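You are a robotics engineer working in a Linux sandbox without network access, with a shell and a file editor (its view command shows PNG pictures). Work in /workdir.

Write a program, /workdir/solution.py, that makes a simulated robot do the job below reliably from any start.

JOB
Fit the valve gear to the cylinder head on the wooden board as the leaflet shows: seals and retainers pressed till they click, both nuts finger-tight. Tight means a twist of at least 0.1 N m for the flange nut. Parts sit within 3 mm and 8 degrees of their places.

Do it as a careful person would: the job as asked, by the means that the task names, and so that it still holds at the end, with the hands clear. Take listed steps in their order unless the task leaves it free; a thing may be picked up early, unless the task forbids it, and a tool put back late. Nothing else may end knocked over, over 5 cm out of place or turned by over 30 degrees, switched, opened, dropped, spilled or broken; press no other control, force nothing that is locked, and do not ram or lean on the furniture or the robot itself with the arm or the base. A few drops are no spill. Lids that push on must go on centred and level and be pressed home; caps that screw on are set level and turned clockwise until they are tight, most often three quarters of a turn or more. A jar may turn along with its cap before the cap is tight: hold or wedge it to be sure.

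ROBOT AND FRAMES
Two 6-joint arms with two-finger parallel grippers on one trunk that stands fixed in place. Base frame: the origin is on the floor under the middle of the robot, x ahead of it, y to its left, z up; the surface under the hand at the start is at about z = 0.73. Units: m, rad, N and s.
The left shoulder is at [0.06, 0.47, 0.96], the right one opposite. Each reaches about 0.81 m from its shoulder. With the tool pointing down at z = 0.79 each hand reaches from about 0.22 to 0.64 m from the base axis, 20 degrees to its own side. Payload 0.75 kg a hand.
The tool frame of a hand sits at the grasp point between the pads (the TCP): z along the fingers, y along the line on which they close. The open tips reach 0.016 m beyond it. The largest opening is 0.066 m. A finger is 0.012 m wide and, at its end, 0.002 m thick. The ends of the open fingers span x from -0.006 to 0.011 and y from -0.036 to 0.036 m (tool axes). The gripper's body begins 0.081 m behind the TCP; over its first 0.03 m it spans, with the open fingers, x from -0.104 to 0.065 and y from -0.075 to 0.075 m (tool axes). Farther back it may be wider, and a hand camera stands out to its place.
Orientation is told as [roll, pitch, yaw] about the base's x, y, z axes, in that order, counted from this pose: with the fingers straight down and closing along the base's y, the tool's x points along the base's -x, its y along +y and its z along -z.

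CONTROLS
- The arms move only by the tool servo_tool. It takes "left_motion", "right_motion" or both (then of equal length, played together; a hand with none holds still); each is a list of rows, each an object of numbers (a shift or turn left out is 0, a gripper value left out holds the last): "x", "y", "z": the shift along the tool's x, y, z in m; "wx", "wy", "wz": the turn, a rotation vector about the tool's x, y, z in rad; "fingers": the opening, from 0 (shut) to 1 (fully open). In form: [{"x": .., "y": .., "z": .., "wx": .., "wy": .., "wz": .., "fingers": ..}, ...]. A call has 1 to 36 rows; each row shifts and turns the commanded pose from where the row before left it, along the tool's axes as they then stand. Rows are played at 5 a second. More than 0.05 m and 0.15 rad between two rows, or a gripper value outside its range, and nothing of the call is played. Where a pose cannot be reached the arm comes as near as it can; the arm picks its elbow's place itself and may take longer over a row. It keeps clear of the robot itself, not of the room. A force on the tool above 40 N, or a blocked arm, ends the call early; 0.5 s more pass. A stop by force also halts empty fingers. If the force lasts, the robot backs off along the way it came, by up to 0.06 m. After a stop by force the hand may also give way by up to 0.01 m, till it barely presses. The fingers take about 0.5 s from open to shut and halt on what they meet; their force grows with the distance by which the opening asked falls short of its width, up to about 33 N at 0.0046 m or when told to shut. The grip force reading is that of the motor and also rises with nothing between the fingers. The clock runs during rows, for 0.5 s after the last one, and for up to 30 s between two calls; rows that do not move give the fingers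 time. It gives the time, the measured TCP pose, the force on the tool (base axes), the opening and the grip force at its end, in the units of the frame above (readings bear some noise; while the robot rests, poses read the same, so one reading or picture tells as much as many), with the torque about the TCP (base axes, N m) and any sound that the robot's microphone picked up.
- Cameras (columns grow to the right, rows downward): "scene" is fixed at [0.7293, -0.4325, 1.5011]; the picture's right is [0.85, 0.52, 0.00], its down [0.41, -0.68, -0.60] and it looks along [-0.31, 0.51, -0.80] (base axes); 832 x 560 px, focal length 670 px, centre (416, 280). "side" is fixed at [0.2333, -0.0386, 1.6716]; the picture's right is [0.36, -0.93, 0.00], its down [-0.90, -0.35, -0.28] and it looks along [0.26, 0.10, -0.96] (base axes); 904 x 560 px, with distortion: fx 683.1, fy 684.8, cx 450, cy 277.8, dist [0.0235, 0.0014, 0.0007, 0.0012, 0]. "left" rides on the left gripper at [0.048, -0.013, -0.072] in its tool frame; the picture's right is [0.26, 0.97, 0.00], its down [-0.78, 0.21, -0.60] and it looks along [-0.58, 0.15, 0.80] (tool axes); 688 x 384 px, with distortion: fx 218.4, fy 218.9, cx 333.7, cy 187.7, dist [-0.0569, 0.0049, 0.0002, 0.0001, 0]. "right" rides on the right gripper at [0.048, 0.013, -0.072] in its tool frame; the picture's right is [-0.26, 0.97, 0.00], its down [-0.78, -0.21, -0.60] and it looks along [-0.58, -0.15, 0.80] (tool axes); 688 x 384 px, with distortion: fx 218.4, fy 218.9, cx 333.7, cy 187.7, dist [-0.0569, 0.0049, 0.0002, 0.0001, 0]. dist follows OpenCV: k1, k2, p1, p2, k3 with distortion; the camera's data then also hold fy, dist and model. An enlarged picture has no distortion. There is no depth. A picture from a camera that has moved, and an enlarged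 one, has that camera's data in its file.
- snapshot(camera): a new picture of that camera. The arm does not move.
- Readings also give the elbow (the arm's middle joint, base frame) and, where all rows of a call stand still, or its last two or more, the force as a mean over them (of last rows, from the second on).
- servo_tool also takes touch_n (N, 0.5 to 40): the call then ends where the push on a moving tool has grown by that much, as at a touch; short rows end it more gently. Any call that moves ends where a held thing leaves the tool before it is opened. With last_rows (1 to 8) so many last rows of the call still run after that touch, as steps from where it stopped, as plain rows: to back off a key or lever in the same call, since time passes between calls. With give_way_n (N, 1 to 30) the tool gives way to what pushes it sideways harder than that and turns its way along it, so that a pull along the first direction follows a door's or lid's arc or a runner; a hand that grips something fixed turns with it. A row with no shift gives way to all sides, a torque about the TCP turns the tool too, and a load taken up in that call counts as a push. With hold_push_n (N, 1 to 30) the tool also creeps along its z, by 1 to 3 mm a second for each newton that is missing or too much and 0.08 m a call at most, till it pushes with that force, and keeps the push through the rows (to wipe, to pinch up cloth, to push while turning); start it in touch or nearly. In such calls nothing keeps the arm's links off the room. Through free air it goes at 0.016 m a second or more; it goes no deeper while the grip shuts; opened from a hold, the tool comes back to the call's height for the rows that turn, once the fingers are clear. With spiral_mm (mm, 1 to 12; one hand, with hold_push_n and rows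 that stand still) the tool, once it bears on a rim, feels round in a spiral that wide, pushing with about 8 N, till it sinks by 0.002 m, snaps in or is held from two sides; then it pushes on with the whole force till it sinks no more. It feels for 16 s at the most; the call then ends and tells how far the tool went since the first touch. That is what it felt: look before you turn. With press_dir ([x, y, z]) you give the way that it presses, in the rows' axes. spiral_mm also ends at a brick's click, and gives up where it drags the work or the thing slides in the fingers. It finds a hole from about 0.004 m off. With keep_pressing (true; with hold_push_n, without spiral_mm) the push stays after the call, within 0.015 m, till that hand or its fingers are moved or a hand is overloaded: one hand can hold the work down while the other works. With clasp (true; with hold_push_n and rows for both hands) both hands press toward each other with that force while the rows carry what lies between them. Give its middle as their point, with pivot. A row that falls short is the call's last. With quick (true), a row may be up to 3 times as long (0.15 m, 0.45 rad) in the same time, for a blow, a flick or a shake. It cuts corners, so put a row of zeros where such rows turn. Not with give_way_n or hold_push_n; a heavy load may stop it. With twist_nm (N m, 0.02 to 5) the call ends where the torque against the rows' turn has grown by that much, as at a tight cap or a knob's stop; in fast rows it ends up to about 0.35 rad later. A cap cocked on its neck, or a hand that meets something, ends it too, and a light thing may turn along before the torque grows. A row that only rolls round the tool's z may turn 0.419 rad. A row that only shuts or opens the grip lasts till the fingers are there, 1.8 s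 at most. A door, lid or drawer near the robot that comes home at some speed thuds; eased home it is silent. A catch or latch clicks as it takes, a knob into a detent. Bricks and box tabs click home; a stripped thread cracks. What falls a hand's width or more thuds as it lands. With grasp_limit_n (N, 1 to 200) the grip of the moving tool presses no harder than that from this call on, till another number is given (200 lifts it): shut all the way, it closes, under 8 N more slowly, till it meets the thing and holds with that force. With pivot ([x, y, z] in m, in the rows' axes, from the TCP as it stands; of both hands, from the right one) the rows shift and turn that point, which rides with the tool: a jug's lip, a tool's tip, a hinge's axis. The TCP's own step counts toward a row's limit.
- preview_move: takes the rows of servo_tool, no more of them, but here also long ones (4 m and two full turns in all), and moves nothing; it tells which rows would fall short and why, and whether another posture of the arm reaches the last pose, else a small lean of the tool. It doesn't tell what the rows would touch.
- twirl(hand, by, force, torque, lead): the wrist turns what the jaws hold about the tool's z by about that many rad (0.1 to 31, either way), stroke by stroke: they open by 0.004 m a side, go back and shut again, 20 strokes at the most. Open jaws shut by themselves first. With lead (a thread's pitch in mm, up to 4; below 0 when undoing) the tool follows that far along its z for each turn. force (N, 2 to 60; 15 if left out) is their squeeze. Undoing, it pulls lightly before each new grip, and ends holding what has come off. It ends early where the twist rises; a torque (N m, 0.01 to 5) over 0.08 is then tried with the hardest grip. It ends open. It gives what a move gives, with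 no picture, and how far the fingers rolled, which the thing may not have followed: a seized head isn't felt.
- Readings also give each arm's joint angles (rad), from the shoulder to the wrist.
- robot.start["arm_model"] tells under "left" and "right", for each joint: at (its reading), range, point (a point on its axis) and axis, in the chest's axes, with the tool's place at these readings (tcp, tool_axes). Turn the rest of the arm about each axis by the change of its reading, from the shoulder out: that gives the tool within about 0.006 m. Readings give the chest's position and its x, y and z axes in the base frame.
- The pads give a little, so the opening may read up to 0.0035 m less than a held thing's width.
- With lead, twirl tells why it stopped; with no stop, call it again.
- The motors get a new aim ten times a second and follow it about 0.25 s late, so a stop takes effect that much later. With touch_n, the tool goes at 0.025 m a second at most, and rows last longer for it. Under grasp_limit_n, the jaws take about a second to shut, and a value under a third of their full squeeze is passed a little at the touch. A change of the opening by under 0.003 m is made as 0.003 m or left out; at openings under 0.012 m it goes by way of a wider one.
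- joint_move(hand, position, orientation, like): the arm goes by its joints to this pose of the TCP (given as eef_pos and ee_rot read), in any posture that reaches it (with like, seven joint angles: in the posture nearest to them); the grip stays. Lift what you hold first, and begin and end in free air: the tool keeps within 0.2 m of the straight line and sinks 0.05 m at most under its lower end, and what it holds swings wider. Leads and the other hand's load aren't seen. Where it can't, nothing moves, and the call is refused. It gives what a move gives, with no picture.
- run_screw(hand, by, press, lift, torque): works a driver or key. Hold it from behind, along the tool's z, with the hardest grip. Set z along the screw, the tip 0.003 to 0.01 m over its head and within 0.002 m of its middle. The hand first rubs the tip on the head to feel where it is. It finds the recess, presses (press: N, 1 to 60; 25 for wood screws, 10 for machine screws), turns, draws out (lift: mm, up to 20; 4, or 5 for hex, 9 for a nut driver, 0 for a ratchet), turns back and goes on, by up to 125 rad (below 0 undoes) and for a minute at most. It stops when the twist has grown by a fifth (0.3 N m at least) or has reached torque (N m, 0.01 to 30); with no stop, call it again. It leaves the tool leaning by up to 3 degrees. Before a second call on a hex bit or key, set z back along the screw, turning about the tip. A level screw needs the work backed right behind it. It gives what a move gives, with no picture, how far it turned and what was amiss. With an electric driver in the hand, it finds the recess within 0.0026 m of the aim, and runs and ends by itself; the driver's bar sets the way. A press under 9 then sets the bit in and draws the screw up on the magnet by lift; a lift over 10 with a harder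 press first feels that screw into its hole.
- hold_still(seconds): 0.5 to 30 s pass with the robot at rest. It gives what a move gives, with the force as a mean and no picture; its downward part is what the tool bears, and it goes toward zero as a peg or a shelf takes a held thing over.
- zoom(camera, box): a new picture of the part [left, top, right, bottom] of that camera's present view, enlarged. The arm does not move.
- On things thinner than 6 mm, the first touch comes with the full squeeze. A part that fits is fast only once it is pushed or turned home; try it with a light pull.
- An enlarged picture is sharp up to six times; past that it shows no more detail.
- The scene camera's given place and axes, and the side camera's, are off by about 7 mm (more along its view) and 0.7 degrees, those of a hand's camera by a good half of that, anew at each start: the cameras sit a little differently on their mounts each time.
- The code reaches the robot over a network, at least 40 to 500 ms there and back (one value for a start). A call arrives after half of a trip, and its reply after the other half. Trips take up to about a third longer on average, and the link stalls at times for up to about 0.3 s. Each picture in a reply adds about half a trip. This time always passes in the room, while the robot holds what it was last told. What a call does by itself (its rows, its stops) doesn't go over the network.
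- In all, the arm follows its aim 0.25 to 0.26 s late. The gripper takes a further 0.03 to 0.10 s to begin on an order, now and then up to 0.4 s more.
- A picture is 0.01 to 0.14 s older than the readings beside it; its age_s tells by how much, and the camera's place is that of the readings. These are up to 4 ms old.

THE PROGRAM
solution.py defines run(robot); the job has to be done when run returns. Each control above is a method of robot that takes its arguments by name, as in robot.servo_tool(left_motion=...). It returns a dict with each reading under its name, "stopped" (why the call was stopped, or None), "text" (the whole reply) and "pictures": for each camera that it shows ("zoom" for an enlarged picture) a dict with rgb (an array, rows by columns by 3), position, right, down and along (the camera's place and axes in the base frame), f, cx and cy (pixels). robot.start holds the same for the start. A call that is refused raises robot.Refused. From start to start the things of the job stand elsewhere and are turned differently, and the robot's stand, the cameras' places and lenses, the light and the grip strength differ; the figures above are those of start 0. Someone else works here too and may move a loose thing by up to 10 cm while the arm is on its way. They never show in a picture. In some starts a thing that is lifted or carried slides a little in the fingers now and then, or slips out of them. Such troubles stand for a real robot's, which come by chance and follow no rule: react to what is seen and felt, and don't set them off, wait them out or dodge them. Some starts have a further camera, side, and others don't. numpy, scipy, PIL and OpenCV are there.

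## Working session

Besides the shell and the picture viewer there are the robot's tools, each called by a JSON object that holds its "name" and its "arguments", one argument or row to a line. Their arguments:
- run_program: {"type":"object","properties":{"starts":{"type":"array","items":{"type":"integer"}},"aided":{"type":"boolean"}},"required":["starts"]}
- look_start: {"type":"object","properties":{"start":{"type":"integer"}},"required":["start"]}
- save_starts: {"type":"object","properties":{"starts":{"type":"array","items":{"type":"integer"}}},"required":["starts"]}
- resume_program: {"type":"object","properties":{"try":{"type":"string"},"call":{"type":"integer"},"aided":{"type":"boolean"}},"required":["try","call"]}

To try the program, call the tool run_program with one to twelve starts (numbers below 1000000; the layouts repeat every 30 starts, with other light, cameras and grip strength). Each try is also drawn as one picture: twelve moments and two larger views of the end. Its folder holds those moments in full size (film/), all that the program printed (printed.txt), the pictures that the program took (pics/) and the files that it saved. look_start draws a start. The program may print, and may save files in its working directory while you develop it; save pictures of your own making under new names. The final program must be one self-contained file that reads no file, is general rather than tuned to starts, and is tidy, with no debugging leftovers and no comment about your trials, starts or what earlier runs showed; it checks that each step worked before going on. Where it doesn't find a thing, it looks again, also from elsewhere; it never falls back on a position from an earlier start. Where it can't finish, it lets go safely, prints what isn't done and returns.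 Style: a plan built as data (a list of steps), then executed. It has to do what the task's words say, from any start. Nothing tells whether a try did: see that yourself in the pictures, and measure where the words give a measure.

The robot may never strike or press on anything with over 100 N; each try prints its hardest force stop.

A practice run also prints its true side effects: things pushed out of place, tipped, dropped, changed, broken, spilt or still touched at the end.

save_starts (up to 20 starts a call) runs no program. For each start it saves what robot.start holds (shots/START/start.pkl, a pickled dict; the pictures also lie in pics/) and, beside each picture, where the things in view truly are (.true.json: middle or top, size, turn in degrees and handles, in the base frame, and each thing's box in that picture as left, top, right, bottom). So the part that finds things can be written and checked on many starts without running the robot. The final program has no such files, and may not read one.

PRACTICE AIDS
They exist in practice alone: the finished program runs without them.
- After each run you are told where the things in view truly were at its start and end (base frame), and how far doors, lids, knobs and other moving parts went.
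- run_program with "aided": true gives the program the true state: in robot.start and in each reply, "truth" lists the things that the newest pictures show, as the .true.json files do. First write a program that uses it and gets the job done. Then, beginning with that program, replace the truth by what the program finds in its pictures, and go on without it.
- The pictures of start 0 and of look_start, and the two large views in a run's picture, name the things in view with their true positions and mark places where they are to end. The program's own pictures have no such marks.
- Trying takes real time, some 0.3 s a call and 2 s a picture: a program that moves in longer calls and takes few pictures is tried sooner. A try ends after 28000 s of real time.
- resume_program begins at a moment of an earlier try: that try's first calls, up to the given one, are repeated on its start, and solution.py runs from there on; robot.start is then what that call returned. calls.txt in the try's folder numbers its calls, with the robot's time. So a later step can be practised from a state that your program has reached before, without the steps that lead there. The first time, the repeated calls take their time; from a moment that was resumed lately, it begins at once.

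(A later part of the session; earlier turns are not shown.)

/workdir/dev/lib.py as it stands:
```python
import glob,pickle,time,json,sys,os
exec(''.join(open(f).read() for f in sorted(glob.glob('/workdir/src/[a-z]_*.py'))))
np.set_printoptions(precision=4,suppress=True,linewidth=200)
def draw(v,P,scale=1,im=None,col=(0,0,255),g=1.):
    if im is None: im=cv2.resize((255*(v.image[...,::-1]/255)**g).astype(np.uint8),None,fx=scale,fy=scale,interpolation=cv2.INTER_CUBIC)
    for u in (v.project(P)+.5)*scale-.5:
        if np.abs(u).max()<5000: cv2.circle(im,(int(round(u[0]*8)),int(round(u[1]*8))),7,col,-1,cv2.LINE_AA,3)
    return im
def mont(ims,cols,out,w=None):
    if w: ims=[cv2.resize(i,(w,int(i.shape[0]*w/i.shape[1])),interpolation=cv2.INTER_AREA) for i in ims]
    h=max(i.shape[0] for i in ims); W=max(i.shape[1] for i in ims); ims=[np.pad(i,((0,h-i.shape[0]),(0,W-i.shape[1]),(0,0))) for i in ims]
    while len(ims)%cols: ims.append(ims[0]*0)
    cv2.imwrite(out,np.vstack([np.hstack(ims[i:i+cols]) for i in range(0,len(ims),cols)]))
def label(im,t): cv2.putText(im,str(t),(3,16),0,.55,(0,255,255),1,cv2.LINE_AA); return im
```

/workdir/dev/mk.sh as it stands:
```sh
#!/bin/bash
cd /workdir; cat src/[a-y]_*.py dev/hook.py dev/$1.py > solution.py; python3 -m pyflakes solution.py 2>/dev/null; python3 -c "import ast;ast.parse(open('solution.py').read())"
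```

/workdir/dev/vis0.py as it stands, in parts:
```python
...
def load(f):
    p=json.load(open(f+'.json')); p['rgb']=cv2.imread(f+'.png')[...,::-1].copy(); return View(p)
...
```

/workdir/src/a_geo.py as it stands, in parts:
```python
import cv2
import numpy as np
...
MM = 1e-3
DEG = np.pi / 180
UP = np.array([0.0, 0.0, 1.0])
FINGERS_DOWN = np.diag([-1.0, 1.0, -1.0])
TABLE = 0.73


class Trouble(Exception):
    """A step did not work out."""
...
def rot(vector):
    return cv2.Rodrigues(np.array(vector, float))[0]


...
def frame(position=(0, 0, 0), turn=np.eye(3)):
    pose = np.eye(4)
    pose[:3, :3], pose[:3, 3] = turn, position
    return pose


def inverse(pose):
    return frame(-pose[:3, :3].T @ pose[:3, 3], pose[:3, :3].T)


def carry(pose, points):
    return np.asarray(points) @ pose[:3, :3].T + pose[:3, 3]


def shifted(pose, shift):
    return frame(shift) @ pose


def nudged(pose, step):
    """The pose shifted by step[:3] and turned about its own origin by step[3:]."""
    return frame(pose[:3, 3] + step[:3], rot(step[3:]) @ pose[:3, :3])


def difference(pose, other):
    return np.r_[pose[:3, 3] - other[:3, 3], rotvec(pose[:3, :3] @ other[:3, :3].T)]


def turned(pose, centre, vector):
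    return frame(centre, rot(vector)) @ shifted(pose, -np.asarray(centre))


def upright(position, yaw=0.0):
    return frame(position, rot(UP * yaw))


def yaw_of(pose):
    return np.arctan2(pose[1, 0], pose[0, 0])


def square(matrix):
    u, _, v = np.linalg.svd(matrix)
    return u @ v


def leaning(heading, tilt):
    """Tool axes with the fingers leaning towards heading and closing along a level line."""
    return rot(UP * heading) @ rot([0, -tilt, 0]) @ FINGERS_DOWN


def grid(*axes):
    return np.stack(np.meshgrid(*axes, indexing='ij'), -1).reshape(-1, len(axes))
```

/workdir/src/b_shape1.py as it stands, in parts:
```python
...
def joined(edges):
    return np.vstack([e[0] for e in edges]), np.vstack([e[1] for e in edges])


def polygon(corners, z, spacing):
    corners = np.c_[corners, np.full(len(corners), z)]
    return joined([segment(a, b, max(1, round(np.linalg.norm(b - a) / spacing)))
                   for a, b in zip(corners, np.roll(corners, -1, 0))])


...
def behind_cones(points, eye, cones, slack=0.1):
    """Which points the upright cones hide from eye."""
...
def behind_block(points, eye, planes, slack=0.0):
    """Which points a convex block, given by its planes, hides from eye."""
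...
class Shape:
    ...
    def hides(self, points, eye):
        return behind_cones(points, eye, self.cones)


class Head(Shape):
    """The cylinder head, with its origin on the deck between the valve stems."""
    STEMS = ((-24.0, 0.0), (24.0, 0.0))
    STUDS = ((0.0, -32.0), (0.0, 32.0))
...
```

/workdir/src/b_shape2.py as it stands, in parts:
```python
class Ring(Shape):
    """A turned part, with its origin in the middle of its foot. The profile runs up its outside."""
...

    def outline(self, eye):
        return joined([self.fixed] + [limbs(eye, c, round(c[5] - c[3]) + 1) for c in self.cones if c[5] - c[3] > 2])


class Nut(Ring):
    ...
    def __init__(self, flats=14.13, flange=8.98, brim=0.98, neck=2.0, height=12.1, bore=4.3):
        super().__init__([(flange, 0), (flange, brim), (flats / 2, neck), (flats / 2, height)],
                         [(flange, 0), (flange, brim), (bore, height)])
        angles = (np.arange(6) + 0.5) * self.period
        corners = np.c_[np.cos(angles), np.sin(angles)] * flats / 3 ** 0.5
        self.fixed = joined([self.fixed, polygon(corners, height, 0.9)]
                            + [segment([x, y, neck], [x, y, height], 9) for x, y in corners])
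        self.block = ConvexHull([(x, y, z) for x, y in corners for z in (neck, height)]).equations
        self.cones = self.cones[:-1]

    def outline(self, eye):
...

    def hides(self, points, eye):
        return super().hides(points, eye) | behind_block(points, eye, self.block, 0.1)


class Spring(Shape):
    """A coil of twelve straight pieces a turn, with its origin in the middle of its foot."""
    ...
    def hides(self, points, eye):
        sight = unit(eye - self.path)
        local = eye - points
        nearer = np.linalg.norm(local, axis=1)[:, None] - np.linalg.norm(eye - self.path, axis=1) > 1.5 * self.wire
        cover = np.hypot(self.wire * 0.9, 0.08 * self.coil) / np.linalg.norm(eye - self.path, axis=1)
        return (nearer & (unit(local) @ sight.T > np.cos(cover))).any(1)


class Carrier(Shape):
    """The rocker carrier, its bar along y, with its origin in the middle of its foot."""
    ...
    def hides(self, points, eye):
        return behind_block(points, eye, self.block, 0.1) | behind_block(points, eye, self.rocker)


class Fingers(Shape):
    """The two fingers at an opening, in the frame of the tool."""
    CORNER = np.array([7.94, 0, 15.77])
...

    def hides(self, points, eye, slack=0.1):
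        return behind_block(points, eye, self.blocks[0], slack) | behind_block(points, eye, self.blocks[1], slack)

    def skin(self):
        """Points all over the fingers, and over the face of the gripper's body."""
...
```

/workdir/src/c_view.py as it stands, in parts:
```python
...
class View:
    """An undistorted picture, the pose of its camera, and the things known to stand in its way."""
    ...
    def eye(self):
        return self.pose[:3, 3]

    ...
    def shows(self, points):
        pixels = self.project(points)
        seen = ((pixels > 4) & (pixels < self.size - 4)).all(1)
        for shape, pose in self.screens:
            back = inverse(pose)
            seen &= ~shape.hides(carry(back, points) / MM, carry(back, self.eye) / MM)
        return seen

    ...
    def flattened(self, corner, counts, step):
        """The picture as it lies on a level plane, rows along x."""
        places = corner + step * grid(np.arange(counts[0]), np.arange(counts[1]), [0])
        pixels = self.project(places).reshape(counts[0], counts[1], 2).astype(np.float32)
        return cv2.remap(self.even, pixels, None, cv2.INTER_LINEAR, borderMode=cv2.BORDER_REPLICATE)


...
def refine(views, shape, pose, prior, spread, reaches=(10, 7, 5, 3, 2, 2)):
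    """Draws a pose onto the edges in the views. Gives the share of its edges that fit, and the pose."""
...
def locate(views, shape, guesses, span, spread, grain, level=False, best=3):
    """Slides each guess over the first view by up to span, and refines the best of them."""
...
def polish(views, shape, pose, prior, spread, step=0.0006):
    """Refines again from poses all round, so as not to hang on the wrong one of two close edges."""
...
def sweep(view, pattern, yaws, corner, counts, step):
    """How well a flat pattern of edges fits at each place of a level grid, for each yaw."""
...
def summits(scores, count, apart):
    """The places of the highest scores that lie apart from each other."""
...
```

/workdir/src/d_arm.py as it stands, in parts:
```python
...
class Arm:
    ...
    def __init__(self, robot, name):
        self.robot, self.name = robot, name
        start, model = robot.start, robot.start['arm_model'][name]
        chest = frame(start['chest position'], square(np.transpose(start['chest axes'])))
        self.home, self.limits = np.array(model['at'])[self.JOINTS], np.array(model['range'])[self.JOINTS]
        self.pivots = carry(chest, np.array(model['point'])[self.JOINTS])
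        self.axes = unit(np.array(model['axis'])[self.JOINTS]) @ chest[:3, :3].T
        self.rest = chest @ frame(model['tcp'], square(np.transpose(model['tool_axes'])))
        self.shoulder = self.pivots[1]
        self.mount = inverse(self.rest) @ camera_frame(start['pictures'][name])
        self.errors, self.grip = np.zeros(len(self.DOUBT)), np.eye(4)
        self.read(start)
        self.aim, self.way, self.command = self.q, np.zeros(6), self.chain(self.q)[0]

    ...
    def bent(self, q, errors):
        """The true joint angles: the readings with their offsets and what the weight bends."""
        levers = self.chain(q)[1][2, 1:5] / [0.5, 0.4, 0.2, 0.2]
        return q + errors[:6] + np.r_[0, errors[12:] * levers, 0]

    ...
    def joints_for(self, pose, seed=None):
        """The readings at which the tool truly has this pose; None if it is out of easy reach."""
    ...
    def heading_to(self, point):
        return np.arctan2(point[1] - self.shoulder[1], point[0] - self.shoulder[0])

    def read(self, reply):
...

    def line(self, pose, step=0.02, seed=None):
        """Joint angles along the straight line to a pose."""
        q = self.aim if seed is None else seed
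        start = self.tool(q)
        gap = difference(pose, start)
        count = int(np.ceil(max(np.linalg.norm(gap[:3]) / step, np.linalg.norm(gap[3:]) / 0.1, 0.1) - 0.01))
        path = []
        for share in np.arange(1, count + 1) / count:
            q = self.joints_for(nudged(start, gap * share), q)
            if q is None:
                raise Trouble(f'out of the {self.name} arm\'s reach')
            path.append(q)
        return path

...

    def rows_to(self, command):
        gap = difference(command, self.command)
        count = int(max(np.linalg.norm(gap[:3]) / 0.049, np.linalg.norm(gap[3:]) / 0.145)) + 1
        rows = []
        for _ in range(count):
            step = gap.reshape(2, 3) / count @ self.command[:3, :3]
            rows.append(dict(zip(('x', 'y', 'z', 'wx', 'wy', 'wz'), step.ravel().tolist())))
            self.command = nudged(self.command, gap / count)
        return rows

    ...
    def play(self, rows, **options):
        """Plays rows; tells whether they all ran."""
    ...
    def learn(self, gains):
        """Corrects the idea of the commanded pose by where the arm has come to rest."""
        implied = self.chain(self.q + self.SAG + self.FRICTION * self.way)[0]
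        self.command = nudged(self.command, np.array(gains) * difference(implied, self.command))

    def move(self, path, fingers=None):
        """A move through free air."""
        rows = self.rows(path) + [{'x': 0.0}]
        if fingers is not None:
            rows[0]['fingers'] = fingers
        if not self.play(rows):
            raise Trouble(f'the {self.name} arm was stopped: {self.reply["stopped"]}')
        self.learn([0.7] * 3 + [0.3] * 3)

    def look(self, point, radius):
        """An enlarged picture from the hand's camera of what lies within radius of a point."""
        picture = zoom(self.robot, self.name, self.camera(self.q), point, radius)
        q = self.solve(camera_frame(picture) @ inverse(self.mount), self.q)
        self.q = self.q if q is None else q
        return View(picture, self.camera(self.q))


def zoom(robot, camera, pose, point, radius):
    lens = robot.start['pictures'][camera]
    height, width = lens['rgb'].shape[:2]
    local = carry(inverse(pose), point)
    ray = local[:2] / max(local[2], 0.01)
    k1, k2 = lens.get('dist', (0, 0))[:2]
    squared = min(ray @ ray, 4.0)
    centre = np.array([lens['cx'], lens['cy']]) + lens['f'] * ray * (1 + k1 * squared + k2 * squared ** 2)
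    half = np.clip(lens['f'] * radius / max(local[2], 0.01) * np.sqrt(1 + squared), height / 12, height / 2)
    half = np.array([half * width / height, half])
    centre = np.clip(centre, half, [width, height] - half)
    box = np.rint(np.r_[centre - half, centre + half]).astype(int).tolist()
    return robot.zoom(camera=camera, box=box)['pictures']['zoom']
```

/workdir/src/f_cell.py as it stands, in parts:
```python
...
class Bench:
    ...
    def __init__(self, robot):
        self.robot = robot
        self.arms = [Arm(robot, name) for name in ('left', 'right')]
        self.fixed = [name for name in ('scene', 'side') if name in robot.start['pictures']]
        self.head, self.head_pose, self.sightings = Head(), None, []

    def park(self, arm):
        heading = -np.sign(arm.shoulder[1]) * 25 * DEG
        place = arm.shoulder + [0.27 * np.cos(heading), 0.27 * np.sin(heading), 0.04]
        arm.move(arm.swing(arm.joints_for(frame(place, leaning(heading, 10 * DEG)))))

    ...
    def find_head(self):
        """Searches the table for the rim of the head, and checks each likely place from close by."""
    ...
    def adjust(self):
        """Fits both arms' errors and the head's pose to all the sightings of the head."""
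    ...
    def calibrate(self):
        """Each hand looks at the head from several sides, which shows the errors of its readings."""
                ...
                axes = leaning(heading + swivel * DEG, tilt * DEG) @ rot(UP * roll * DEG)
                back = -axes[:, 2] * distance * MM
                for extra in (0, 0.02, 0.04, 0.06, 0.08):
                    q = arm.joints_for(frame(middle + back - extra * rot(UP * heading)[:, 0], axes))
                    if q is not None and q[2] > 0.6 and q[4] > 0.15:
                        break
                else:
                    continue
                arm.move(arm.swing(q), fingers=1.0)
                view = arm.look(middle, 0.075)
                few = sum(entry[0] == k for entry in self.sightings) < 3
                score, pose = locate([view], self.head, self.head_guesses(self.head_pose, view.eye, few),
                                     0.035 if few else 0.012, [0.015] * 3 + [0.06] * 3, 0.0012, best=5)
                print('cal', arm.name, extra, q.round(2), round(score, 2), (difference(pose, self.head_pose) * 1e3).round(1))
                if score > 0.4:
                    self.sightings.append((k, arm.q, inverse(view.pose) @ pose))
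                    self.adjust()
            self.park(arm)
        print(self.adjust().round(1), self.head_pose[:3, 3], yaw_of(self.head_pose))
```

```bash
cd /workdir; python3 - <<'E'
s=open('src/b_shape2.py').read()
s=s.replace("""        self.cones = self.cones[:-1]
""","""        self.cones, self.top = self.cones[:-1], joined([self.top, polygon(corners * 0.98, height, 0.9)])
""")
s=s.replace("""    def hides(self, points, eye, slack=0.1):
        return behind_block(points, eye, self.blocks[0], slack) | behind_block(points, eye, self.blocks[1], slack)
""","""    def hides(self, points, eye):
        return behind_block(points, eye, self.blocks[0], 0.1) | behind_block(points, eye, self.blocks[1], 0.1)
""")
open('src/b_shape2.py','w').write(s)

s=open('src/b_shape1.py').read()
s=s.replace("""    def outline(self, eye):
        facing =""","""    def columns(self):
        \"\"\"Upright cylinders (x, y, radius, top) that stand for it as an obstacle.\"\"\"
        posts = [(x, y, max(r0, r1), top) for x, y, r0, _, r1, top in self.cones]
        rim = [(x, y, 2.5, self.RIM_HEIGHT) for x, y, _ in (self.inner - self.RIM_WIDTH / 2 * self.inward)[::2]]
        return np.array(posts + rim + [(0, 0, 73, 0)] + [(x, y, 30, 0) for x, y in grid([-33, 33], [-44, 44])]) * MM

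    def outline(self, eye):
        facing =""")
s=s.replace("""        return behind_cones(points, eye, self.cones)

""","""        return behind_cones(points, eye, self.cones)

    def columns(self):
        return np.array([(0, 0, self.radius, self.height)])

""")
open('src/b_shape1.py','w').write(s)
s=open('src/b_shape2.py').read()
s=s.replace("""        return behind_block(points, eye, self.block, 0.1) | behind_block(points, eye, self.rocker)
""","""        return behind_block(points, eye, self.block, 0.1) | behind_block(points, eye, self.rocker)

    def columns(self):
        return np.array([(0, y, 11, 18) for y in range(-33, 34, 11)] + [(x, 0, 6, 18) for x in (-24, -15, 15, 24)]) * MM
""")
open('src/b_shape2.py','w').write(s)

s=open('src/d_arm.py').read()
a=s.index("    def line(self"); b=s.index("    def rows_to")
s=s[:a]+'''    def posture(self, pose):
        """The usual posture for a pose, if it keeps the elbow and the wrist bent."""
        q = self.joints_for(pose, np.r_[self.heading_to(pose[:3, 3]), self.home[1:3], 0, 0.9, 0])
        return q if q is not None and q[2] > 0.3 and q[4] > 0.12 else None

    def line(self, pose, step=0.02, start=None):
        """Joint angles along the straight line to a pose."""
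        q = self.aim if start is None else start
        origin = self.tool(q)
        gap = difference(pose, origin)
        count = int(np.ceil(max(np.linalg.norm(gap[:3]) / step, np.linalg.norm(gap[3:]) / 0.1, 0.1) - 0.01))
        path = []
        for share in np.arange(1, count + 1) / count:
            q = self.joints_for(nudged(origin, gap * share), q)
            if q is None:
                raise Trouble(f'out of the {self.name} arm\\'s reach')
            path.append(q)
        return path

    def swing(self, q, start=None):
        """Joint angles along the straight line in joint space."""
        start = self.aim if start is None else start
        far = np.linalg.norm(self.tool(q)[:3, 3] - self.tool(start)[:3, 3])
        count = int(max(far / 0.025, np.abs(q - start).max() / 0.1)) + 2
        return [start + (q - start) * (0.5 - 0.5 * np.cos(np.pi * (k + 1) / count)) for k in range(count)]

'''+s[b:]
a=s.index("    def move(self"); b=s.index("    def look(self")
s=s[:a]+'''    def move(self, path, opening=None):
        """A move through free air."""
        rows = self.rows(path) + [{'x': 0.0}]
        if opening is not None:
            rows[0]['fingers'] = finger_order(opening)
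        if not self.play(rows):
            raise Trouble(f'the {self.name} arm was stopped: {self.reply["stopped"]}')
        self.learn([0.7] * 3 + [0.3] * 3)

    def set_fingers(self, opening, force=200):
        self.play([{'fingers': finger_order(opening)}, {'x': 0.0}], grasp_limit_n=force)

    def lower(self, goal, slack=0.005):
        """Goes straight down to a pose in short steps, steering by the readings. Tells whether it got there."""
        height, lead = self.tool(self.aim)[2, 3], self.tool()[2, 3] - self.tool(self.aim)[2, 3]
        while (left := self.tool()[2, 3] - goal[2, 3]) > 0.0007:
            height -= np.clip(left / np.ceil(left / 0.0035), 0.0015, None)
            if not self.play(self.rows(self.line(shifted(goal, UP * (height - goal[2, 3]))))):
                return False
            self.learn([0.6, 0.6, 0, 0.3, 0.3, 0.3])
            if self.tool()[2, 3] - height - lead > slack:
                return False
        return True

'''+s[b:]
s=s.replace('''def zoom(robot''','''def finger_order(opening):
    return float(np.clip((opening - 0.0007) / 0.0652, 0, 1))


def zoom(robot''')
open('src/d_arm.py','w').write(s)
s=open('src/f_cell.py').read()
s=s.replace("fingers=1.0","opening=WIDE")
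s=s.replace("""                print('cal', arm.name, extra, q.round(2), round(score, 2), (difference(pose, self.head_pose) * 1e3).round(1))
""","")
s=s.replace("""        print(self.adjust().round(1), self.head_pose[:3, 3], yaw_of(self.head_pose))
""","")
s=s.replace("""        self.head, self.head_pose, self.sightings = Head(), None, []
""","""        self.head, self.head_pose, self.sightings, self.parts = Head(), None, [], []
""")
open('src/f_cell.py','w').write(s.rstrip('\n')+'\n\n')
s=open('src/a_geo.py').read()
s=s.replace("TABLE = 0.73\n","TABLE = 0.73\nWIDE = 0.066\n")
open('src/a_geo.py','w').write(s)
E
cat > src/e_kit.py <<'E'
# ---------------------------------------------------------------- the kit (sizes in mm)

@dataclass(eq=False)
class Kind:
    name: str
    shape: Shape
    count: int
    tint: tuple         # how warm and how green its colour is
    width: float        # across the grip
    corner: float       # of the fingertips, above its foot
    release: float      # height of its foot above the deck where it is let go
    seated: float       # the same where it belongs
    stand: float = 0.0  # height of its foot above the board where it lies ready
    ahead: float = 2.0  # of its middle, before the corner of the fingertips

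    def grasp(self, tilt):
        """The tool's pose on a part that stands at the origin."""
        axes = leaning(0, tilt)
        return frame((np.array([-self.ahead, 0, self.corner]) - axes @ Fingers.CORNER) * MM, axes)

    def likeness(self, rgb):
        red, green, blue = np.moveaxis(rgb / (rgb.sum(-1, keepdims=True) + 20), -1, 0)
        return np.exp(-0.5 * ((red - blue - self.tint[0]) / 0.11) ** 2
                      - 0.5 * (((2 * green - red - blue) / 1.73 - self.tint[1]) / 0.045) ** 2)


SEAT = Kind('spring seat', Ring([(13.87, 0), (13.87, 0.7), (13.2, 1.8), (6.54, 1.8), (6.54, 4.6), (6.2, 4.95)],
                                [(13.87, 0.4), (6.54, 1.8), (6.54, 4.6), (5.41, 4.95)]),
            2, (0.28, 0.08), width=27.7, corner=-3.5, release=12.5, seated=0, stand=8)
SEAL = Kind('stem seal', Ring([(6.33, 0), (6.33, 5.76), (6.19, 5.76), (6.19, 11.43), (5.5, 12)],
                              [(6.33, 0), (6.33, 5.76), (6.33, 8.65), (6.33, 9.69), (6.19, 11.43), (2.9, 12)]),
            2, (0.03, 0.21), width=12.6, corner=4, release=14, seated=10)
INNER = Kind('inner spring', Spring(8.41, 1.0, (0, 0.75, 7.25, 8), (1, 2.2, 31.8, 33)),
             2, (-0.24, -0.065), width=18.8, corner=20, release=4, seated=1.8)
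OUTER = Kind('outer spring', Spring(12.0, 1.5, (0, 0.75, 5.25, 6), (1.5, 3.3, 30.7, 32.5)),
             2, (0.11, 0.01), width=27, corner=20, release=4, seated=1.8)
RETAINER = Kind('retainer', Ring([(6, 0), (6, 5.82), (13.5, 5.82), (13.5, 10.89), (13.02, 11.5)],
                                 [(13.5, 5.82), (13.5, 10.89), (13.02, 11.5), (5.69, 11.5), (2.98, 11.5)]),
                2, (0.04, 0.01), width=27, corner=4, release=34, seated=30)
CARRIER = Kind('rocker carrier', Carrier(), 1, (0.04, 0.01), width=18, corner=5, release=41, seated=40, ahead=24)
NUT = Kind('flange nut', Nut(), 2, (0.31, 0.07), width=14.1, corner=4, release=60, seated=58)
KINDS = (SEAT, SEAL, INNER, OUTER, RETAINER, CARRIER, NUT)


@dataclass(eq=False)
class Part:
    kind: Kind
    pose: np.ndarray
    score: float = 0.0
    post: tuple = None       # where on the head it has been put
    held: np.ndarray = None  # its pose in the frame of the tool that holds it


E
sed -i 's/^import cv2$/from dataclasses import dataclass\n\nimport cv2/' src/a_geo.py
cat > src/g_parts.py <<'E'
    def view(self, arm, point, radius, target=None):
        """A picture from a hand's camera, with all that may hide the target."""
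        view = arm.look(point, radius)
        view.screens = [(Fingers(arm.width + 0.001), arm.tool())]
        for part in self.parts:
            pose = part.pose if part.held is None else arm.tool() @ part.held
            if part is not target and np.linalg.norm(pose[:3, 3] - point) < 0.1:
                view.screens.append((part.kind.shape, pose))
        if target is not self.head:
            view.screens.append((self.head, self.head_pose))
        return view

    def find_fingers(self, arm):
        """Measures where the fingertips are in the hand's camera."""
        views = []
        for opening in (0.045, 0.016):
            arm.set_fingers(opening)
            view = arm.look(carry(arm.tool(), [0, 0, 0.005]), 0.028)
            view.pose = inverse(arm.tool()) @ view.pose
            views.append((view, Fingers(arm.width)))
        poses = [refine([view], fingers, np.eye(4), np.eye(4), [0.001] * 3 + [0.004] * 3, (16, 12, 8, 6, 4, 3, 2, 2))
                 for view, fingers in views]
        steps = [difference(pose, np.eye(4)) for score, pose in poses if score > 0.3]
        note('fingers', [round(s, 2) for s, _ in poses], np.array(steps) * 1e3)
        if steps:
            arm.grip = arm.grip @ nudged(np.eye(4), np.mean(steps, 0))
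        arm.set_fingers(WIDE)

    @property
    def board(self):
        return self.head_pose[2, 3] - Head.HEIGHT * MM

    def spot(self, view, kind, middle, level):
        """What looks like parts of a kind that stand on a level round a point."""
        shape, step, counts = kind.shape, 0.0008, (380, 380)
        corner = np.r_[middle[:2] - step * counts[0] / 2, level]
        yaws = np.arange(0, shape.period, 0.2 * 0.012 / shape.radius) if kind in (NUT, CARRIER) else np.zeros(1)
        scores = sweep(view, shape.top, yaws, corner, counts, step)
        colours = kind.likeness(view.flattened(corner + UP * shape.height * 0.8, counts, step))
        colours = cv2.blur(colours, (int(kind.width * 0.7 * MM / step) | 1,) * 2)
        found = []
        for i, j in summits(scores.max(0) * (0.1 + colours), 5, 6):
            place = corner + [i * step, j * step, 0]
            if np.hypot(*(place - self.head_pose[:3, 3])[:2]) > 0.07 and view.shows(place[None] + shape.middle)[0]:
                turns = np.arange(8) * np.pi / 4 if kind in (INNER, OUTER) else [yaws[scores[:, i, j].argmax()]]
                score, pose = max((refine([view], shape, upright(place, yaw), upright(place, yaw),
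                                          [0.002, 0.002, 0.0005, 0.002, 0.002, 0.2], (4, 3, 2, 2)) for yaw in turns),
                                  key=lambda entry: entry[0])
                found.append(Part(kind, pose, score * min(1, 0.2 + 1.4 * colours[i, j])))
        return [part for part in found if part.score > 0.3]

    def overlook(self, arm, middle, kinds):
        """Looks down on the place round a point, from as near above it as the arm comes."""
        heading = arm.heading_to(middle) * 0.7
        for back in np.arange(0.03, 0.2, 0.02):
            q = arm.posture(frame(middle + rot(UP * heading) @ [-back, 0, 0.16], leaning(heading, 6 * DEG)))
            if q is not None and q[2] > 0.6:
                self.travel(arm, arm.tool(q), WIDE)
                view = arm.look(middle, 0.12)
                view.screens = [(Fingers(arm.width), arm.tool())]
                keep('over', view)
                return [part for kind in kinds for part in self.spot(view, kind, middle, self.board + kind.stand * MM)]
        return []

    def survey(self, kinds):
        """Looks for the loose parts of these kinds, first beside the head and then farther round it."""
        self.parts = [part for part in self.parts if part.post is not None or part.kind not in kinds]
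        found = []
        for offsets in (((0, 0.15), (0.05, 0.19)), ((-0.1, 0.08), (-0.06, 0.27), (0.08, 0.08))):
            for arm in self.arms:
                for x, y in offsets:
                    middle = np.r_[self.head_pose[:2, 3] + [x, y * np.sign(arm.shoulder[1])], self.board]
                    found += self.overlook(arm, middle, kinds)
                self.park(arm)
            chosen = []
            for part in sorted(found, key=lambda part: -part.score):
                wanted = part.kind.count - sum(other.kind is part.kind for other in self.parts + chosen)
                if wanted and all(np.hypot(*(part.pose - other.pose)[:2, 3]) > 0.012 for other in chosen):
                    chosen.append(part)
            if all(sum(part.kind is kind for part in self.parts + chosen) == kind.count for kind in kinds):
                break
        self.parts += chosen

    # ------------------------------------------------------------ getting about

    def obstacles(self, without=None):
        things = [(self.head, self.head_pose)] + [(p.kind.shape, p.pose) for p in self.parts if p is not without and p.held is None]
        columns = []
        for shape, pose in things:
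            x, y, radius, top = shape.columns().T
            columns.append(np.insert(carry(pose, np.c_[x, y, top]), 2, radius, axis=1))
        return np.vstack(columns)

    def clearance(self, arm, tool, opening, columns):
        """How near the hand comes to each obstacle."""
        camera = carry(arm.mount, grid([-21, 0, 21], [-21, 0, 21], [-20, 3]) * MM)
        points = carry(tool, np.vstack([hand_skin(round(opening, 3)), camera]))
        points = points[points[:, 2] < columns[:, 3].max() + 0.02, None]
        beside = np.hypot(points[..., 0] - columns[:, 0], points[..., 1] - columns[:, 1]) - columns[:, 2]
        above = points[..., 2] - columns[:, 3]
        return np.where((beside > 0) & (above > 0), np.hypot(beside, above), np.maximum(beside, above)).min(0, initial=1)

    def stance(self, arm, grasp, place, rise, opening, headings, columns):
        """The best heading for a grasp at a place from where the hand can rise, and what speaks against it."""
        best = (np.inf, None)
        columns = columns[np.hypot(*(columns[:, :2] - place[:2]).T) < 0.2]
        for heading in headings:
            if np.cos(heading - arm.heading_to(place)) < 0.3:
                continue
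            tool = upright(place, heading) @ grasp
            low, high = arm.posture(tool), arm.posture(shifted(tool, UP * rise))
            if low is None or high is None:
                continue
            room = self.clearance(arm, tool, opening, columns).min()
            cost = 3 * np.exp(-room / 0.003) + np.exp((0.6 - high[2]) / 0.15) + np.exp((0.25 - low[4]) / 0.1) + 0.2 * abs(low[3])
            best = min(best, (cost, heading), key=lambda entry: entry[0])
        return best

    def aloft(self, arm, tool):
        """Joint angles for the tool raised until all that it may hold clears the head."""
        corner = carry(tool, Fingers.CORNER * MM)
        rise = max(0.0, self.head_pose[2, 3] + 0.105 - corner[2])
        for lean in np.arange(0, 25, 3) * DEG:
            q = arm.posture(shifted(turned(tool, corner, -lean * tool[:3, 1]), UP * rise))
            if q is not None:
                return q
        raise Trouble(f'out of the {arm.name} arm\'s reach')

    def travel(self, arm, tool, opening=None):
        """Up, across and down to a pose."""
        up, over = self.aloft(arm, arm.tool(arm.aim)), self.aloft(arm, tool)
        rows = arm.line(arm.tool(up))
        rows += arm.swing(over, rows[-1]) + arm.line(shifted(tool, UP * 0.008), start=over)
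        arm.move(rows + arm.line(tool, 0.004, rows[-1]), opening)


@lru_cache(None)
def hand_skin(opening):
    return Fingers(opening).skin()


E
sed -i 's/^from dataclasses import dataclass$/from dataclasses import dataclass\nfrom functools import lru_cache/' src/a_geo.py
cat > src/h_work.py <<'E'
# ---------------------------------------------------------------- fitting the parts

class Fitter(Bench):
    """Picks the parts up and fits them to the head."""

    def place_of(self, post, level):
        return carry(self.head_pose, np.array([*post, level]) * MM)

    def entry(self, kind):
        return Head.STUD[-1][-1] if kind in (CARRIER, NUT) else Head.STEM[-1][-1]

    def headings(self, kind, yaw, keyed):
        period = kind.shape.period if keyed else 6 * DEG
        return yaw + np.arange(period / 2, 2 * np.pi, period)

    def pick_stance(self, arm, part, tilt):
        kind = part.kind
        return self.stance(arm, kind.grasp(tilt), part.pose[:3, 3], 0.04, kind.width * MM + 0.012,
                           self.headings(kind, yaw_of(part.pose), kind in (NUT, CARRIER)), self.obstacles(part))

    def choose(self, kind, post):
        """The part, the arm, the lean of its hand and the heading at the head that suit a post best."""
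        options = []
        for arm in self.arms:
            for tilt in np.array([25, 30, 35, 40]) * DEG:
                cost, heading = self.stance(arm, kind.grasp(tilt), self.place_of(post, kind.release),
                                            (self.entry(kind) + 12 - kind.release) * MM, kind.width * MM + 0.005,
                                            self.headings(kind, yaw_of(self.head_pose), kind is CARRIER), self.obstacles())
                for part in self.parts:
                    if part.kind is kind and part.post is None and cost < np.inf:
                        options.append((cost + self.pick_stance(arm, part, tilt)[0] + 3 * tilt, part, arm, tilt, heading))
        options = [option for option in options if option[0] < np.inf]
        if not options:
            raise Trouble(f'no {kind.name} was found within reach')
        note('choose', kind.name, post, [(round(o[0], 1), o[2].name[0], round(o[3] / DEG), round(o[4] / DEG) % 360) for o in sorted(options, key=lambda o: o[0])[:3]])
        return min(options, key=lambda option: option[0])[1:]

    def sight(self, arm, part, pose, span, spread, level):
        """Looks for a part near a pose."""
        shape = part.kind.shape
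        view = self.view(arm, carry(pose, shape.middle), max(shape.radius, shape.height / 2) * 1.15 + span, part)
        turns = np.arange(-4, 4) * np.pi / 4 if part.kind in (INNER, OUTER) and span > 0.004 else [0]
        score, found = locate([view], shape, [pose @ upright([0, 0, 0], turn) for turn in turns], span, spread, 0.0003, level)
        score, found = polish([view], shape, found, frame(pose[:3, 3], pose[:3, :3] @ rot(UP * yaw_of(inverse(pose) @ found))), spread)
        keep(part.kind.name, view, shape=shape, fit=found, score=score, prior=pose, screens=view.screens)
        return score, found

    def pick(self, arm, part, tilt):
        kind = part.kind
        opening = kind.width * MM + 0.012

        def grasp():
            heading = self.pick_stance(arm, part, tilt)[1]
            if heading is None:
                raise Trouble(f'the {kind.name} is out of reach')
            return heading

        heading = grasp()
        above = kind.shape.height - kind.corner * MM + 0.004
        self.travel(arm, upright(part.pose[:3, 3] + UP * (above + 0.02), heading) @ kind.grasp(tilt), opening)
        for rise, span in ((above, 0.008), (0, 0.003)):
            prior = upright(np.r_[part.pose[:2, 3], self.board + kind.stand * MM], yaw_of(part.pose))
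            score, pose = self.sight(arm, part, prior, span, [0.004, 0.004, 0.0007, 0.005, 0.005, 0.2], True)
            note('see', round(score, 2), difference(pose, prior) * 1e3)
            if score < 0.35:
                raise Trouble(f'the {kind.name} is not where it was seen')
            if kind in (NUT, CARRIER):
                heading += difference(pose, part.pose)[5]
            part.pose = pose
            goal = upright(pose[:3, 3] + UP * rise, heading) @ kind.grasp(tilt)
            if not arm.lower(goal):
                raise Trouble(f'the hand did not get down to the {kind.name}')
            note('  at', difference(arm.tool(), goal) * 1e3)
        arm.set_fingers(0, GRIP)
        part.held = inverse(arm.tool()) @ part.pose
        note('shut', arm.width, arm.reply[arm.name + '_grip_force'], part.held[:3, 3] * 1e3)
        self.check_hold(arm, part)
        arm.move(arm.line(shifted(arm.tool(arm.aim), UP * 0.02), 0.004))
        self.check_hold(arm, part)

    def check_hold(self, arm, part):
        """Measures how the part lies in the fingers."""
        kind = part.kind
        if arm.width < kind.width * MM - 0.005:
            raise Trouble(f'the {kind.name} is not in the fingers')
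        score, pose = self.sight(arm, part, arm.tool() @ part.held, 0.003, [0.001] * 3 + [0.05] * 3, False)
        held = inverse(arm.tool()) @ pose
        note('hold', round(score, 2), arm.width, held[:3, 3] * 1e3, difference(held, part.held) * 1e3)
        part.held = held

    def tool_for(self, part, place, axes):
        """The tool's pose, near these axes, that has the held part stand upright at a place."""
        axes = rot(np.cross(axes @ part.held[:3, 2], UP)) @ axes
        if part.kind is CARRIER:
            skew = yaw_of(self.head_pose) - yaw_of(axes @ part.held[:3, :3])
            axes = rot(UP * ((skew + np.pi / 2) % np.pi - np.pi / 2)) @ axes
        return frame(place - axes @ part.held[:3, 3], axes)

    def head_error(self, arm, point):
        """The correction that takes what this hand's camera sees from here to the head's own pose."""
        view = self.view(arm, point, 0.05, self.head)
        score, pose = refine([view], self.head, self.head_pose, self.head_pose, [0.001] * 3 + [0.005] * 3, (8, 6, 4, 3, 2, 2))
        keep('head', view, shape=self.head, fit=pose, score=score, prior=self.head_pose, screens=view.screens)
        return score, pose

    def put(self, arm, part, post, axes):
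        kind, entry = part.kind, self.entry(part.kind)
        self.travel(arm, self.tool_for(part, self.place_of(post, entry + 12), axes))
        for level in (entry + 3, kind.release):
            self.check_hold(arm, part)
            score, head = self.head_error(arm, self.place_of(post, entry - 10))
            place = carry(head, np.array([*post, level]) * MM)
            goal = self.tool_for(part, place, axes)
            note('head', round(score, 2), (carry(head, np.array([*post, entry]) * MM) - self.place_of(post, entry)) * 1e3, 'off', difference(arm.tool(), goal) * 1e3)
            done = arm.lower(goal)
            note('down', done, difference(arm.tool(), goal) * 1e3)
        self.check_hold(arm, part)
        arm.set_fingers(kind.width * MM + 0.006)
        part.held, part.post, part.pose = None, post, upright(self.place_of(post, kind.seated), yaw_of(arm.tool() @ part.held))
        arm.move(arm.line(self.tool_for_look(arm, entry), 0.01))
        score, pose = self.sight(arm, part, part.pose, 0.012, [0.001, 0.001, 0.01, 0.05, 0.05, 0.3], False)
        note('seated', round(score, 2), difference(pose, part.pose) * 1e3)

    def tool_for_look(self, arm, entry):
        tool = arm.tool(arm.aim)
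        return shifted(tool, UP * (self.head_pose[2, 3] + (entry + 6) * MM - carry(tool, Fingers.CORNER * MM)[2]))

    def fit(self, kind, post):
        part, arm, tilt, heading = self.choose(kind, post)
        self.pick(arm, part, tilt)
        self.put(arm, part, post, leaning(heading, tilt))
        arm.move(arm.line(arm.tool(self.aloft(arm, arm.tool(arm.aim)))))
        self.park(arm)


GRIP = 200

E
cat > dev/hook.py <<'E'
import pickle, time, base64, zlib
np.set_printoptions(precision=1, suppress=True, linewidth=200)
LOG=[]; CALLS=[]; NOTES=[]
def note(*a):
    t=' '.join(str(x) for x in a); NOTES.append(f'{len(CALLS):4d} {t}'); print(NOTES[-1])
def pack(x):
    if isinstance(x,Fingers): return ('F',x.opening*MM)
    if isinstance(x,Head): return ('H',)
    return ('K',[k.shape for k in KINDS].index(x))
def keep(tag,view,**kw):
    if 'shape' in kw: kw['shape']=pack(kw['shape'])
    kw['screens']=[(pack(s),p) for s,p in view.screens]
    LOG.append(dict(tag=tag,call=len(CALLS),pic=dict(rgb=view.image.astype(np.uint8),f=view.f,cx=view.centre[0]+.5,cy=view.centre[1]+.5),pose=view.pose,**kw))
STATES={}
def mark(B,name):
    STATES[name]=dict(call=len(CALLS),head=B.head_pose.copy(),parts=[(KINDS.index(p.kind),p.pose,p.score,p.post,p.held) for p in B.parts],
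        arms=[{k:v for k,v in a.__dict__.items() if k not in('robot','reply')} for a in B.arms]); note('MARK',name)
def dump(**kw): pickle.dump(dict(LOG=LOG,CALLS=CALLS,STATES=STATES,NOTES=NOTES,**kw),open('log.pkl','wb'))
class Spy:
    def __init__(s,robot,start=None): s.r=robot; s.start=start or robot.start; s.Refused=robot.Refused
    def __getattr__(s,n):
        def f(**kw):
            r=getattr(s.r,n)(**kw); CALLS.append((n,kw,{k:v for k,v in r.items() if k!='pictures'}))
            if r.get('stopped'): note('STOP',r['stopped'])
            for k in r:
                if 'sound' in k or 'mic' in k: note('SOUND',k,r[k])
            return r
        return f
def restore(robot,blob):
    st,start=pickle.loads(zlib.decompress(base64.b64decode(blob)))
    for p in start['pictures'].values(): p['rgb']=np.zeros(p['rgb'],np.uint8)
    B=Fitter(Spy(robot,start)); B.head_pose=st['head']; B.parts=[Part(KINDS[k],*r) for k,*r in st['parts']]
    for a,d in zip(B.arms,st['arms']): a.__dict__.update(d)
    CALLS.extend([None]*st['call'])
    return B
E
cat > dev/e9.py <<'E'
def run(robot):
    B=Fitter(Spy(robot))
    try:
        for a in B.arms: B.park(a)
        B.find_head(); B.calibrate()
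        for a in B.arms:
            B.overlook(a,np.r_[B.head_pose[:2,3]+[0,.15*np.sign(a.shoulder[1])],B.board],[]); B.find_fingers(a)
        t=time.process_time(); B.survey(KINDS); note('survey',time.process_time()-t,B.head_pose[:3,3]*1e3)
        for p in B.parts: note(p.kind.name,round(p.score,2),(p.pose[:3,3]-B.head_pose[:3,3])*1e3)
        for kind in (SEAT,SEAL):
            for post in Head.STEMS[::-1]:
                mark(B,f'{kind.name}{post[0]}'); B.fit(kind,post)
        mark(B,'end')
    finally: dump(start=robot.start)
E
dev/mk.sh e9
cat > dev/t22.py <<'E'
from lib import *
def note(*a): print(*a)
def keep(*a,**k): pass
class R: pass
D=pickle.load(open('/workdir/runs/012_start12/log.pkl','rb')); rb=R(); rb.start=D['start']
B=Fitter(rb); B.head_pose=D['head']
for a,e in zip(B.arms,D['errors']): a.errors=e
found=[]
t=time.time()
for l in [l for l in D['LOG'] if l['tag']=='over'][::2]:
    v=View(l['pic'],l['pose']); sg=1 if l['h']=='left' else -1
    for k in KINDS:
        f=B.spot(v,k,np.array([.53,.015+sg*.16,.742]),B.board+k.stand*MM); print(k.name,[(round(p.score,2),((p.pose[:2,3]-B.head_pose[:2,3])*1e3).round().tolist()) for p in f]); B.parts+=sorted(f,key=lambda p:-p.score)[:1] if k is not CARRIER or sg<0 else []
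print(time.time()-t)
for k in KINDS:
    for post in ([(0,0)] if k is CARRIER else Head.STUDS if k is NUT else Head.STEMS[::-1]):
        t=time.time(); part,arm,tilt,h=B.choose(k,post); hp=B.pick_stance(arm,part,tilt)
        print('   ',round(time.time()-t,1),'pick',round(hp[0],1),round(hp[1]/DEG)%360,'room',B.clearance(arm,upright(B.place_of(post,k.release),h)@k.grasp(tilt),k.width*MM+.005,B.obstacles()).min()*1e3)
        part.post=post; part.pose=upright(B.place_of(post,k.seated),yaw_of(B.head_pose))
E
cd dev; python3 t22.py
```

```text
spring seat [(0.49, [-61.0, 113.0])]
stem seal [(0.56, [-61.0, 160.0])]
inner spring [(np.float32(0.36), [-3.0, 112.0]), (0.33, [-8.0, 115.0])]
outer spring [(0.53, [-3.0, 165.0]), (0.41, [-8.0, 166.0])]
retainer [(0.59, [57.0, 109.0]), (0.5, [9.0, 164.0]), (0.38, [4.0, 162.0]), (0.35, [50.0, 113.0]), (0.39, [-7.0, 166.0])]
rocker carrier []
flange nut [(0.66, [-61.0, 205.0])]
spring seat [(0.47, [-60.0, -113.0])]
stem seal [(0.59, [-59.0, -160.0])]
inner spring [(np.float32(0.43), [-2.0, -111.0]), (0.33, [-7.0, -116.0])]
outer spring [(0.58, [-2.0, -165.0]), (0.46, [-8.0, -166.0])]
retainer [(0.61, [59.0, -108.0]), (0.56, [10.0, -160.0]), (0.49, [4.0, -163.0])]
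rocker carrier [(0.69, [56.0, -183.0]), (0.49, [56.0, -169.0])]
flange nut [(0.65, [-59.0, -205.0])]
3.4106557369232178Traceback (most recent call last):
  File "/workdir/dev/t22.py", line 17, in <module>
    t=time.time(); part,arm,tilt,h=B.choose(k,post); hp=B.pick_stance(arm,part,tilt)
                                   ~~~~~~~~^^^^^^^^
  File "<string>", line 1035, in choose
NameError: name 'note' is not defined. Did you mean: 'None'?
```

```bash
cd /workdir; python3 - <<'E'
s=open('src/e_kit.py').read()
s=s.replace("# how warm and how green its colour is","# how warm, how green and how bright it is")
a=s.index("    def likeness"); b=s.index("SEAT = Kind")
s=s[:a]+'''    def likeness(self, rgb):
        total = rgb.sum(-1) + 20
        red, green, blue = np.moveaxis(rgb, -1, 0) / total
        gaps = np.stack([red - blue, (2 * green - red - blue) / 1.73, np.log(total / 330)], -1) - self.tint
        return np.exp(-0.5 * np.square(gaps / [0.11, 0.045, 0.6]).sum(-1)).astype(np.float32)


'''+s[b:]
for a,b in(("(0.28, 0.08)","(0.28, 0.08, 0.1)"),("(0.03, 0.21)","(0.03, 0.21, -0.5)"),("(-0.24, -0.065)","(-0.24, -0.065, -0.4)"),("(0.11, 0.01)","(0.11, 0.01, -0.6)"),("(0.04, 0.01)","(0.04, 0.01, 0.3)"),("(0.31, 0.07)","(0.31, 0.07, -0.2)")): s=s.replace(a,b)
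open('src/e_kit.py','w').write(s)
s=open('dev/lib.py').read()
s+='''def note(*a): print(*a)
def keep(*a,**k): pass
def unpack(x): return Fingers(x[1]) if x[0]=='F' else Head() if x[0]=='H' else KINDS[x[1]].shape
def mkview(l): return View(l['pic'],l['pose'],[(unpack(s),p) for s,p in l.get('screens',[])])
'''
open('dev/lib.py','w').write(s)
s=open('src/g_parts.py').read()
s=s.replace("0.2 + 1.4 * colours[i, j]","0.2 + 2 * float(colours[i, j])")
open('src/g_parts.py','w').write(s)
E
cd dev; python3 t22.py
```

```text
spring seat [(0.49, [-61.0, 113.0])]
stem seal [(0.56, [-61.0, 160.0])]
inner spring [(0.43, [-3.0, 112.0]), (0.33, [-8.0, 115.0])]
outer spring [(0.53, [-3.0, 165.0]), (0.41, [-8.0, 166.0])]
retainer [(0.59, [57.0, 109.0]), (0.35, [50.0, 113.0]), (0.33, [134.0, 11.0])]
rocker carrier [(0.33, [121.0, 192.0])]
flange nut [(0.66, [-61.0, 205.0]), (0.31, [-61.0, 114.0])]
spring seat [(0.47, [-60.0, -113.0])]
stem seal [(0.59, [-59.0, -160.0])]
inner spring [(0.48, [-2.0, -111.0]), (0.39, [-6.0, -114.0])]
outer spring [(0.58, [-2.0, -165.0]), (0.46, [-8.0, -166.0]), (0.3, [141.0, -95.0])]
retainer [(0.61, [59.0, -108.0]), (0.34, [51.0, -112.0])]
rocker carrier [(0.69, [56.0, -183.0]), (0.49, [56.0, -169.0]), (0.44, [56.0, -164.0]), (0.47, [56.0, -189.0])]
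flange nut [(0.65, [-59.0, -205.0]), (0.33, [-60.0, -113.0])]
3.754894495010376
choose spring seat (24.0, 0.0) [(np.float64(3.4), 'l', 35, 297), (np.float64(3.4), 'l', 40, 297), (np.float64(3.5), 'l', 30, 297)]
    6.9 pick 0.3 3 room 3.342845125299653
choose spring seat (-24.0, 0.0) [(np.float64(2.6), 'r', 35, 15), (np.float64(2.7), 'r', 40, 15), (np.float64(2.9), 'r', 30, 15)]
    4.6 pick 0.2 3 room 8.11979387256012
choose stem seal (24.0, 0.0) [(np.float64(2.8), 'l', 35, 309), (np.float64(2.8), 'l', 30, 309), (np.float64(3.1), 'l', 40, 309)]
    7.2 pick 0.2 33 room 4.760090788895701
choose stem seal (-24.0, 0.0) [(np.float64(2.6), 'r', 30, 33), (np.float64(2.7), 'r', 35, 39), (np.float64(3.1), 'r', 25, 39)]
    4.7 pick 0.1 327 room 4.760090788895704
choose inner spring (24.0, 0.0) [(np.float64(2.6), 'l', 35, 309), (np.float64(2.6), 'l', 30, 315), (np.float64(2.9), 'l', 40, 303)]
    6.9 pick 0.2 272 room 6.168739963140602
choose inner spring (-24.0, 0.0) [(np.float64(2.5), 'r', 30, 27), (np.float64(2.5), 'r', 35, 33), (np.float64(2.9), 'r', 40, 27)]
    4.9 pick 0.1 73 room 6.168739963140676
choose outer spring (24.0, 0.0) [(np.float64(2.6), 'l', 35, 297), (np.float64(2.7), 'l', 30, 309), (np.float64(2.9), 'l', 40, 297)]
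    6.6 pick 0.2 261 room 6.59004922443048
choose outer spring (-24.0, 0.0) [(np.float64(2.5), 'r', 35, 27), (np.float64(2.6), 'r', 30, 21), (np.float64(2.8), 'r', 40, 27)]
    5.0 pick 0.2 343 room 6.590049224430473
choose retainer (24.0, 0.0) [(np.float64(3.1), 'l', 35, 315), (np.float64(3.1), 'l', 30, 315), (np.float64(3.4), 'l', 40, 315)]
    7.8 pick 0.2 297 room 3.424628679415931
choose retainer (-24.0, 0.0) [(np.float64(3.0), 'r', 30, 45), (np.float64(3.2), 'r', 35, 45), (np.float64(3.4), 'r', 25, 45)]
    5.0 pick 0.3 63 room 3.424628679415955
choose rocker carrier (0, 0) [(np.float64(3.5), 'r', 40, 90), (np.float64(5.5), 'r', 35, 90)]
    0.2 pick 0.2 90 room 7.55976969453343
choose flange nut (0.0, -32.0) [(np.float64(2.5), 'r', 30, 45), (np.float64(2.6), 'r', 25, 45), (np.float64(2.7), 'r', 35, 45)]
    2.8 pick 0.3 0 room 5.591287385312947
choose flange nut (0.0, 32.0) [(np.float64(2.2), 'l', 25, 315), (np.float64(2.5), 'l', 30, 315), (np.float64(2.9), 'l', 35, 315)]
    2.4 pick 0.3 1 room 5.593467691875576
```

```bash
cd /workdir; python3 - <<'E'
s=open('src/g_parts.py').read()
s=s.replace("""        columns = columns[np.hypot(*(columns[:, :2] - place[:2]).T) < 0.2]
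""","""        apart = np.hypot(*(columns[:, :2] - place[:2]).T)
        columns = columns[(apart > 0.003) & (apart < 0.25)]
""")
s=s.replace("""        best = (np.inf, None)
""","""        best = (np.inf, 0.0)
""")
s=s.replace("best = min(best, (cost, heading), key=lambda entry: entry[0])","best = min(best, (cost, heading))")
open('src/g_parts.py','w').write(s)
s=open('src/h_work.py').read()
s=s.replace("""            heading = self.pick_stance(arm, part, tilt)[1]
            if heading is None:""","""            cost, heading = self.pick_stance(arm, part, tilt)
            if cost == np.inf:""")
s=s.replace("(round(o[0], 1),","(round(float(o[0]), 1),")
open('src/h_work.py','w').write(s)
E
dev/mk.sh e9
```

```text
(no output)
```

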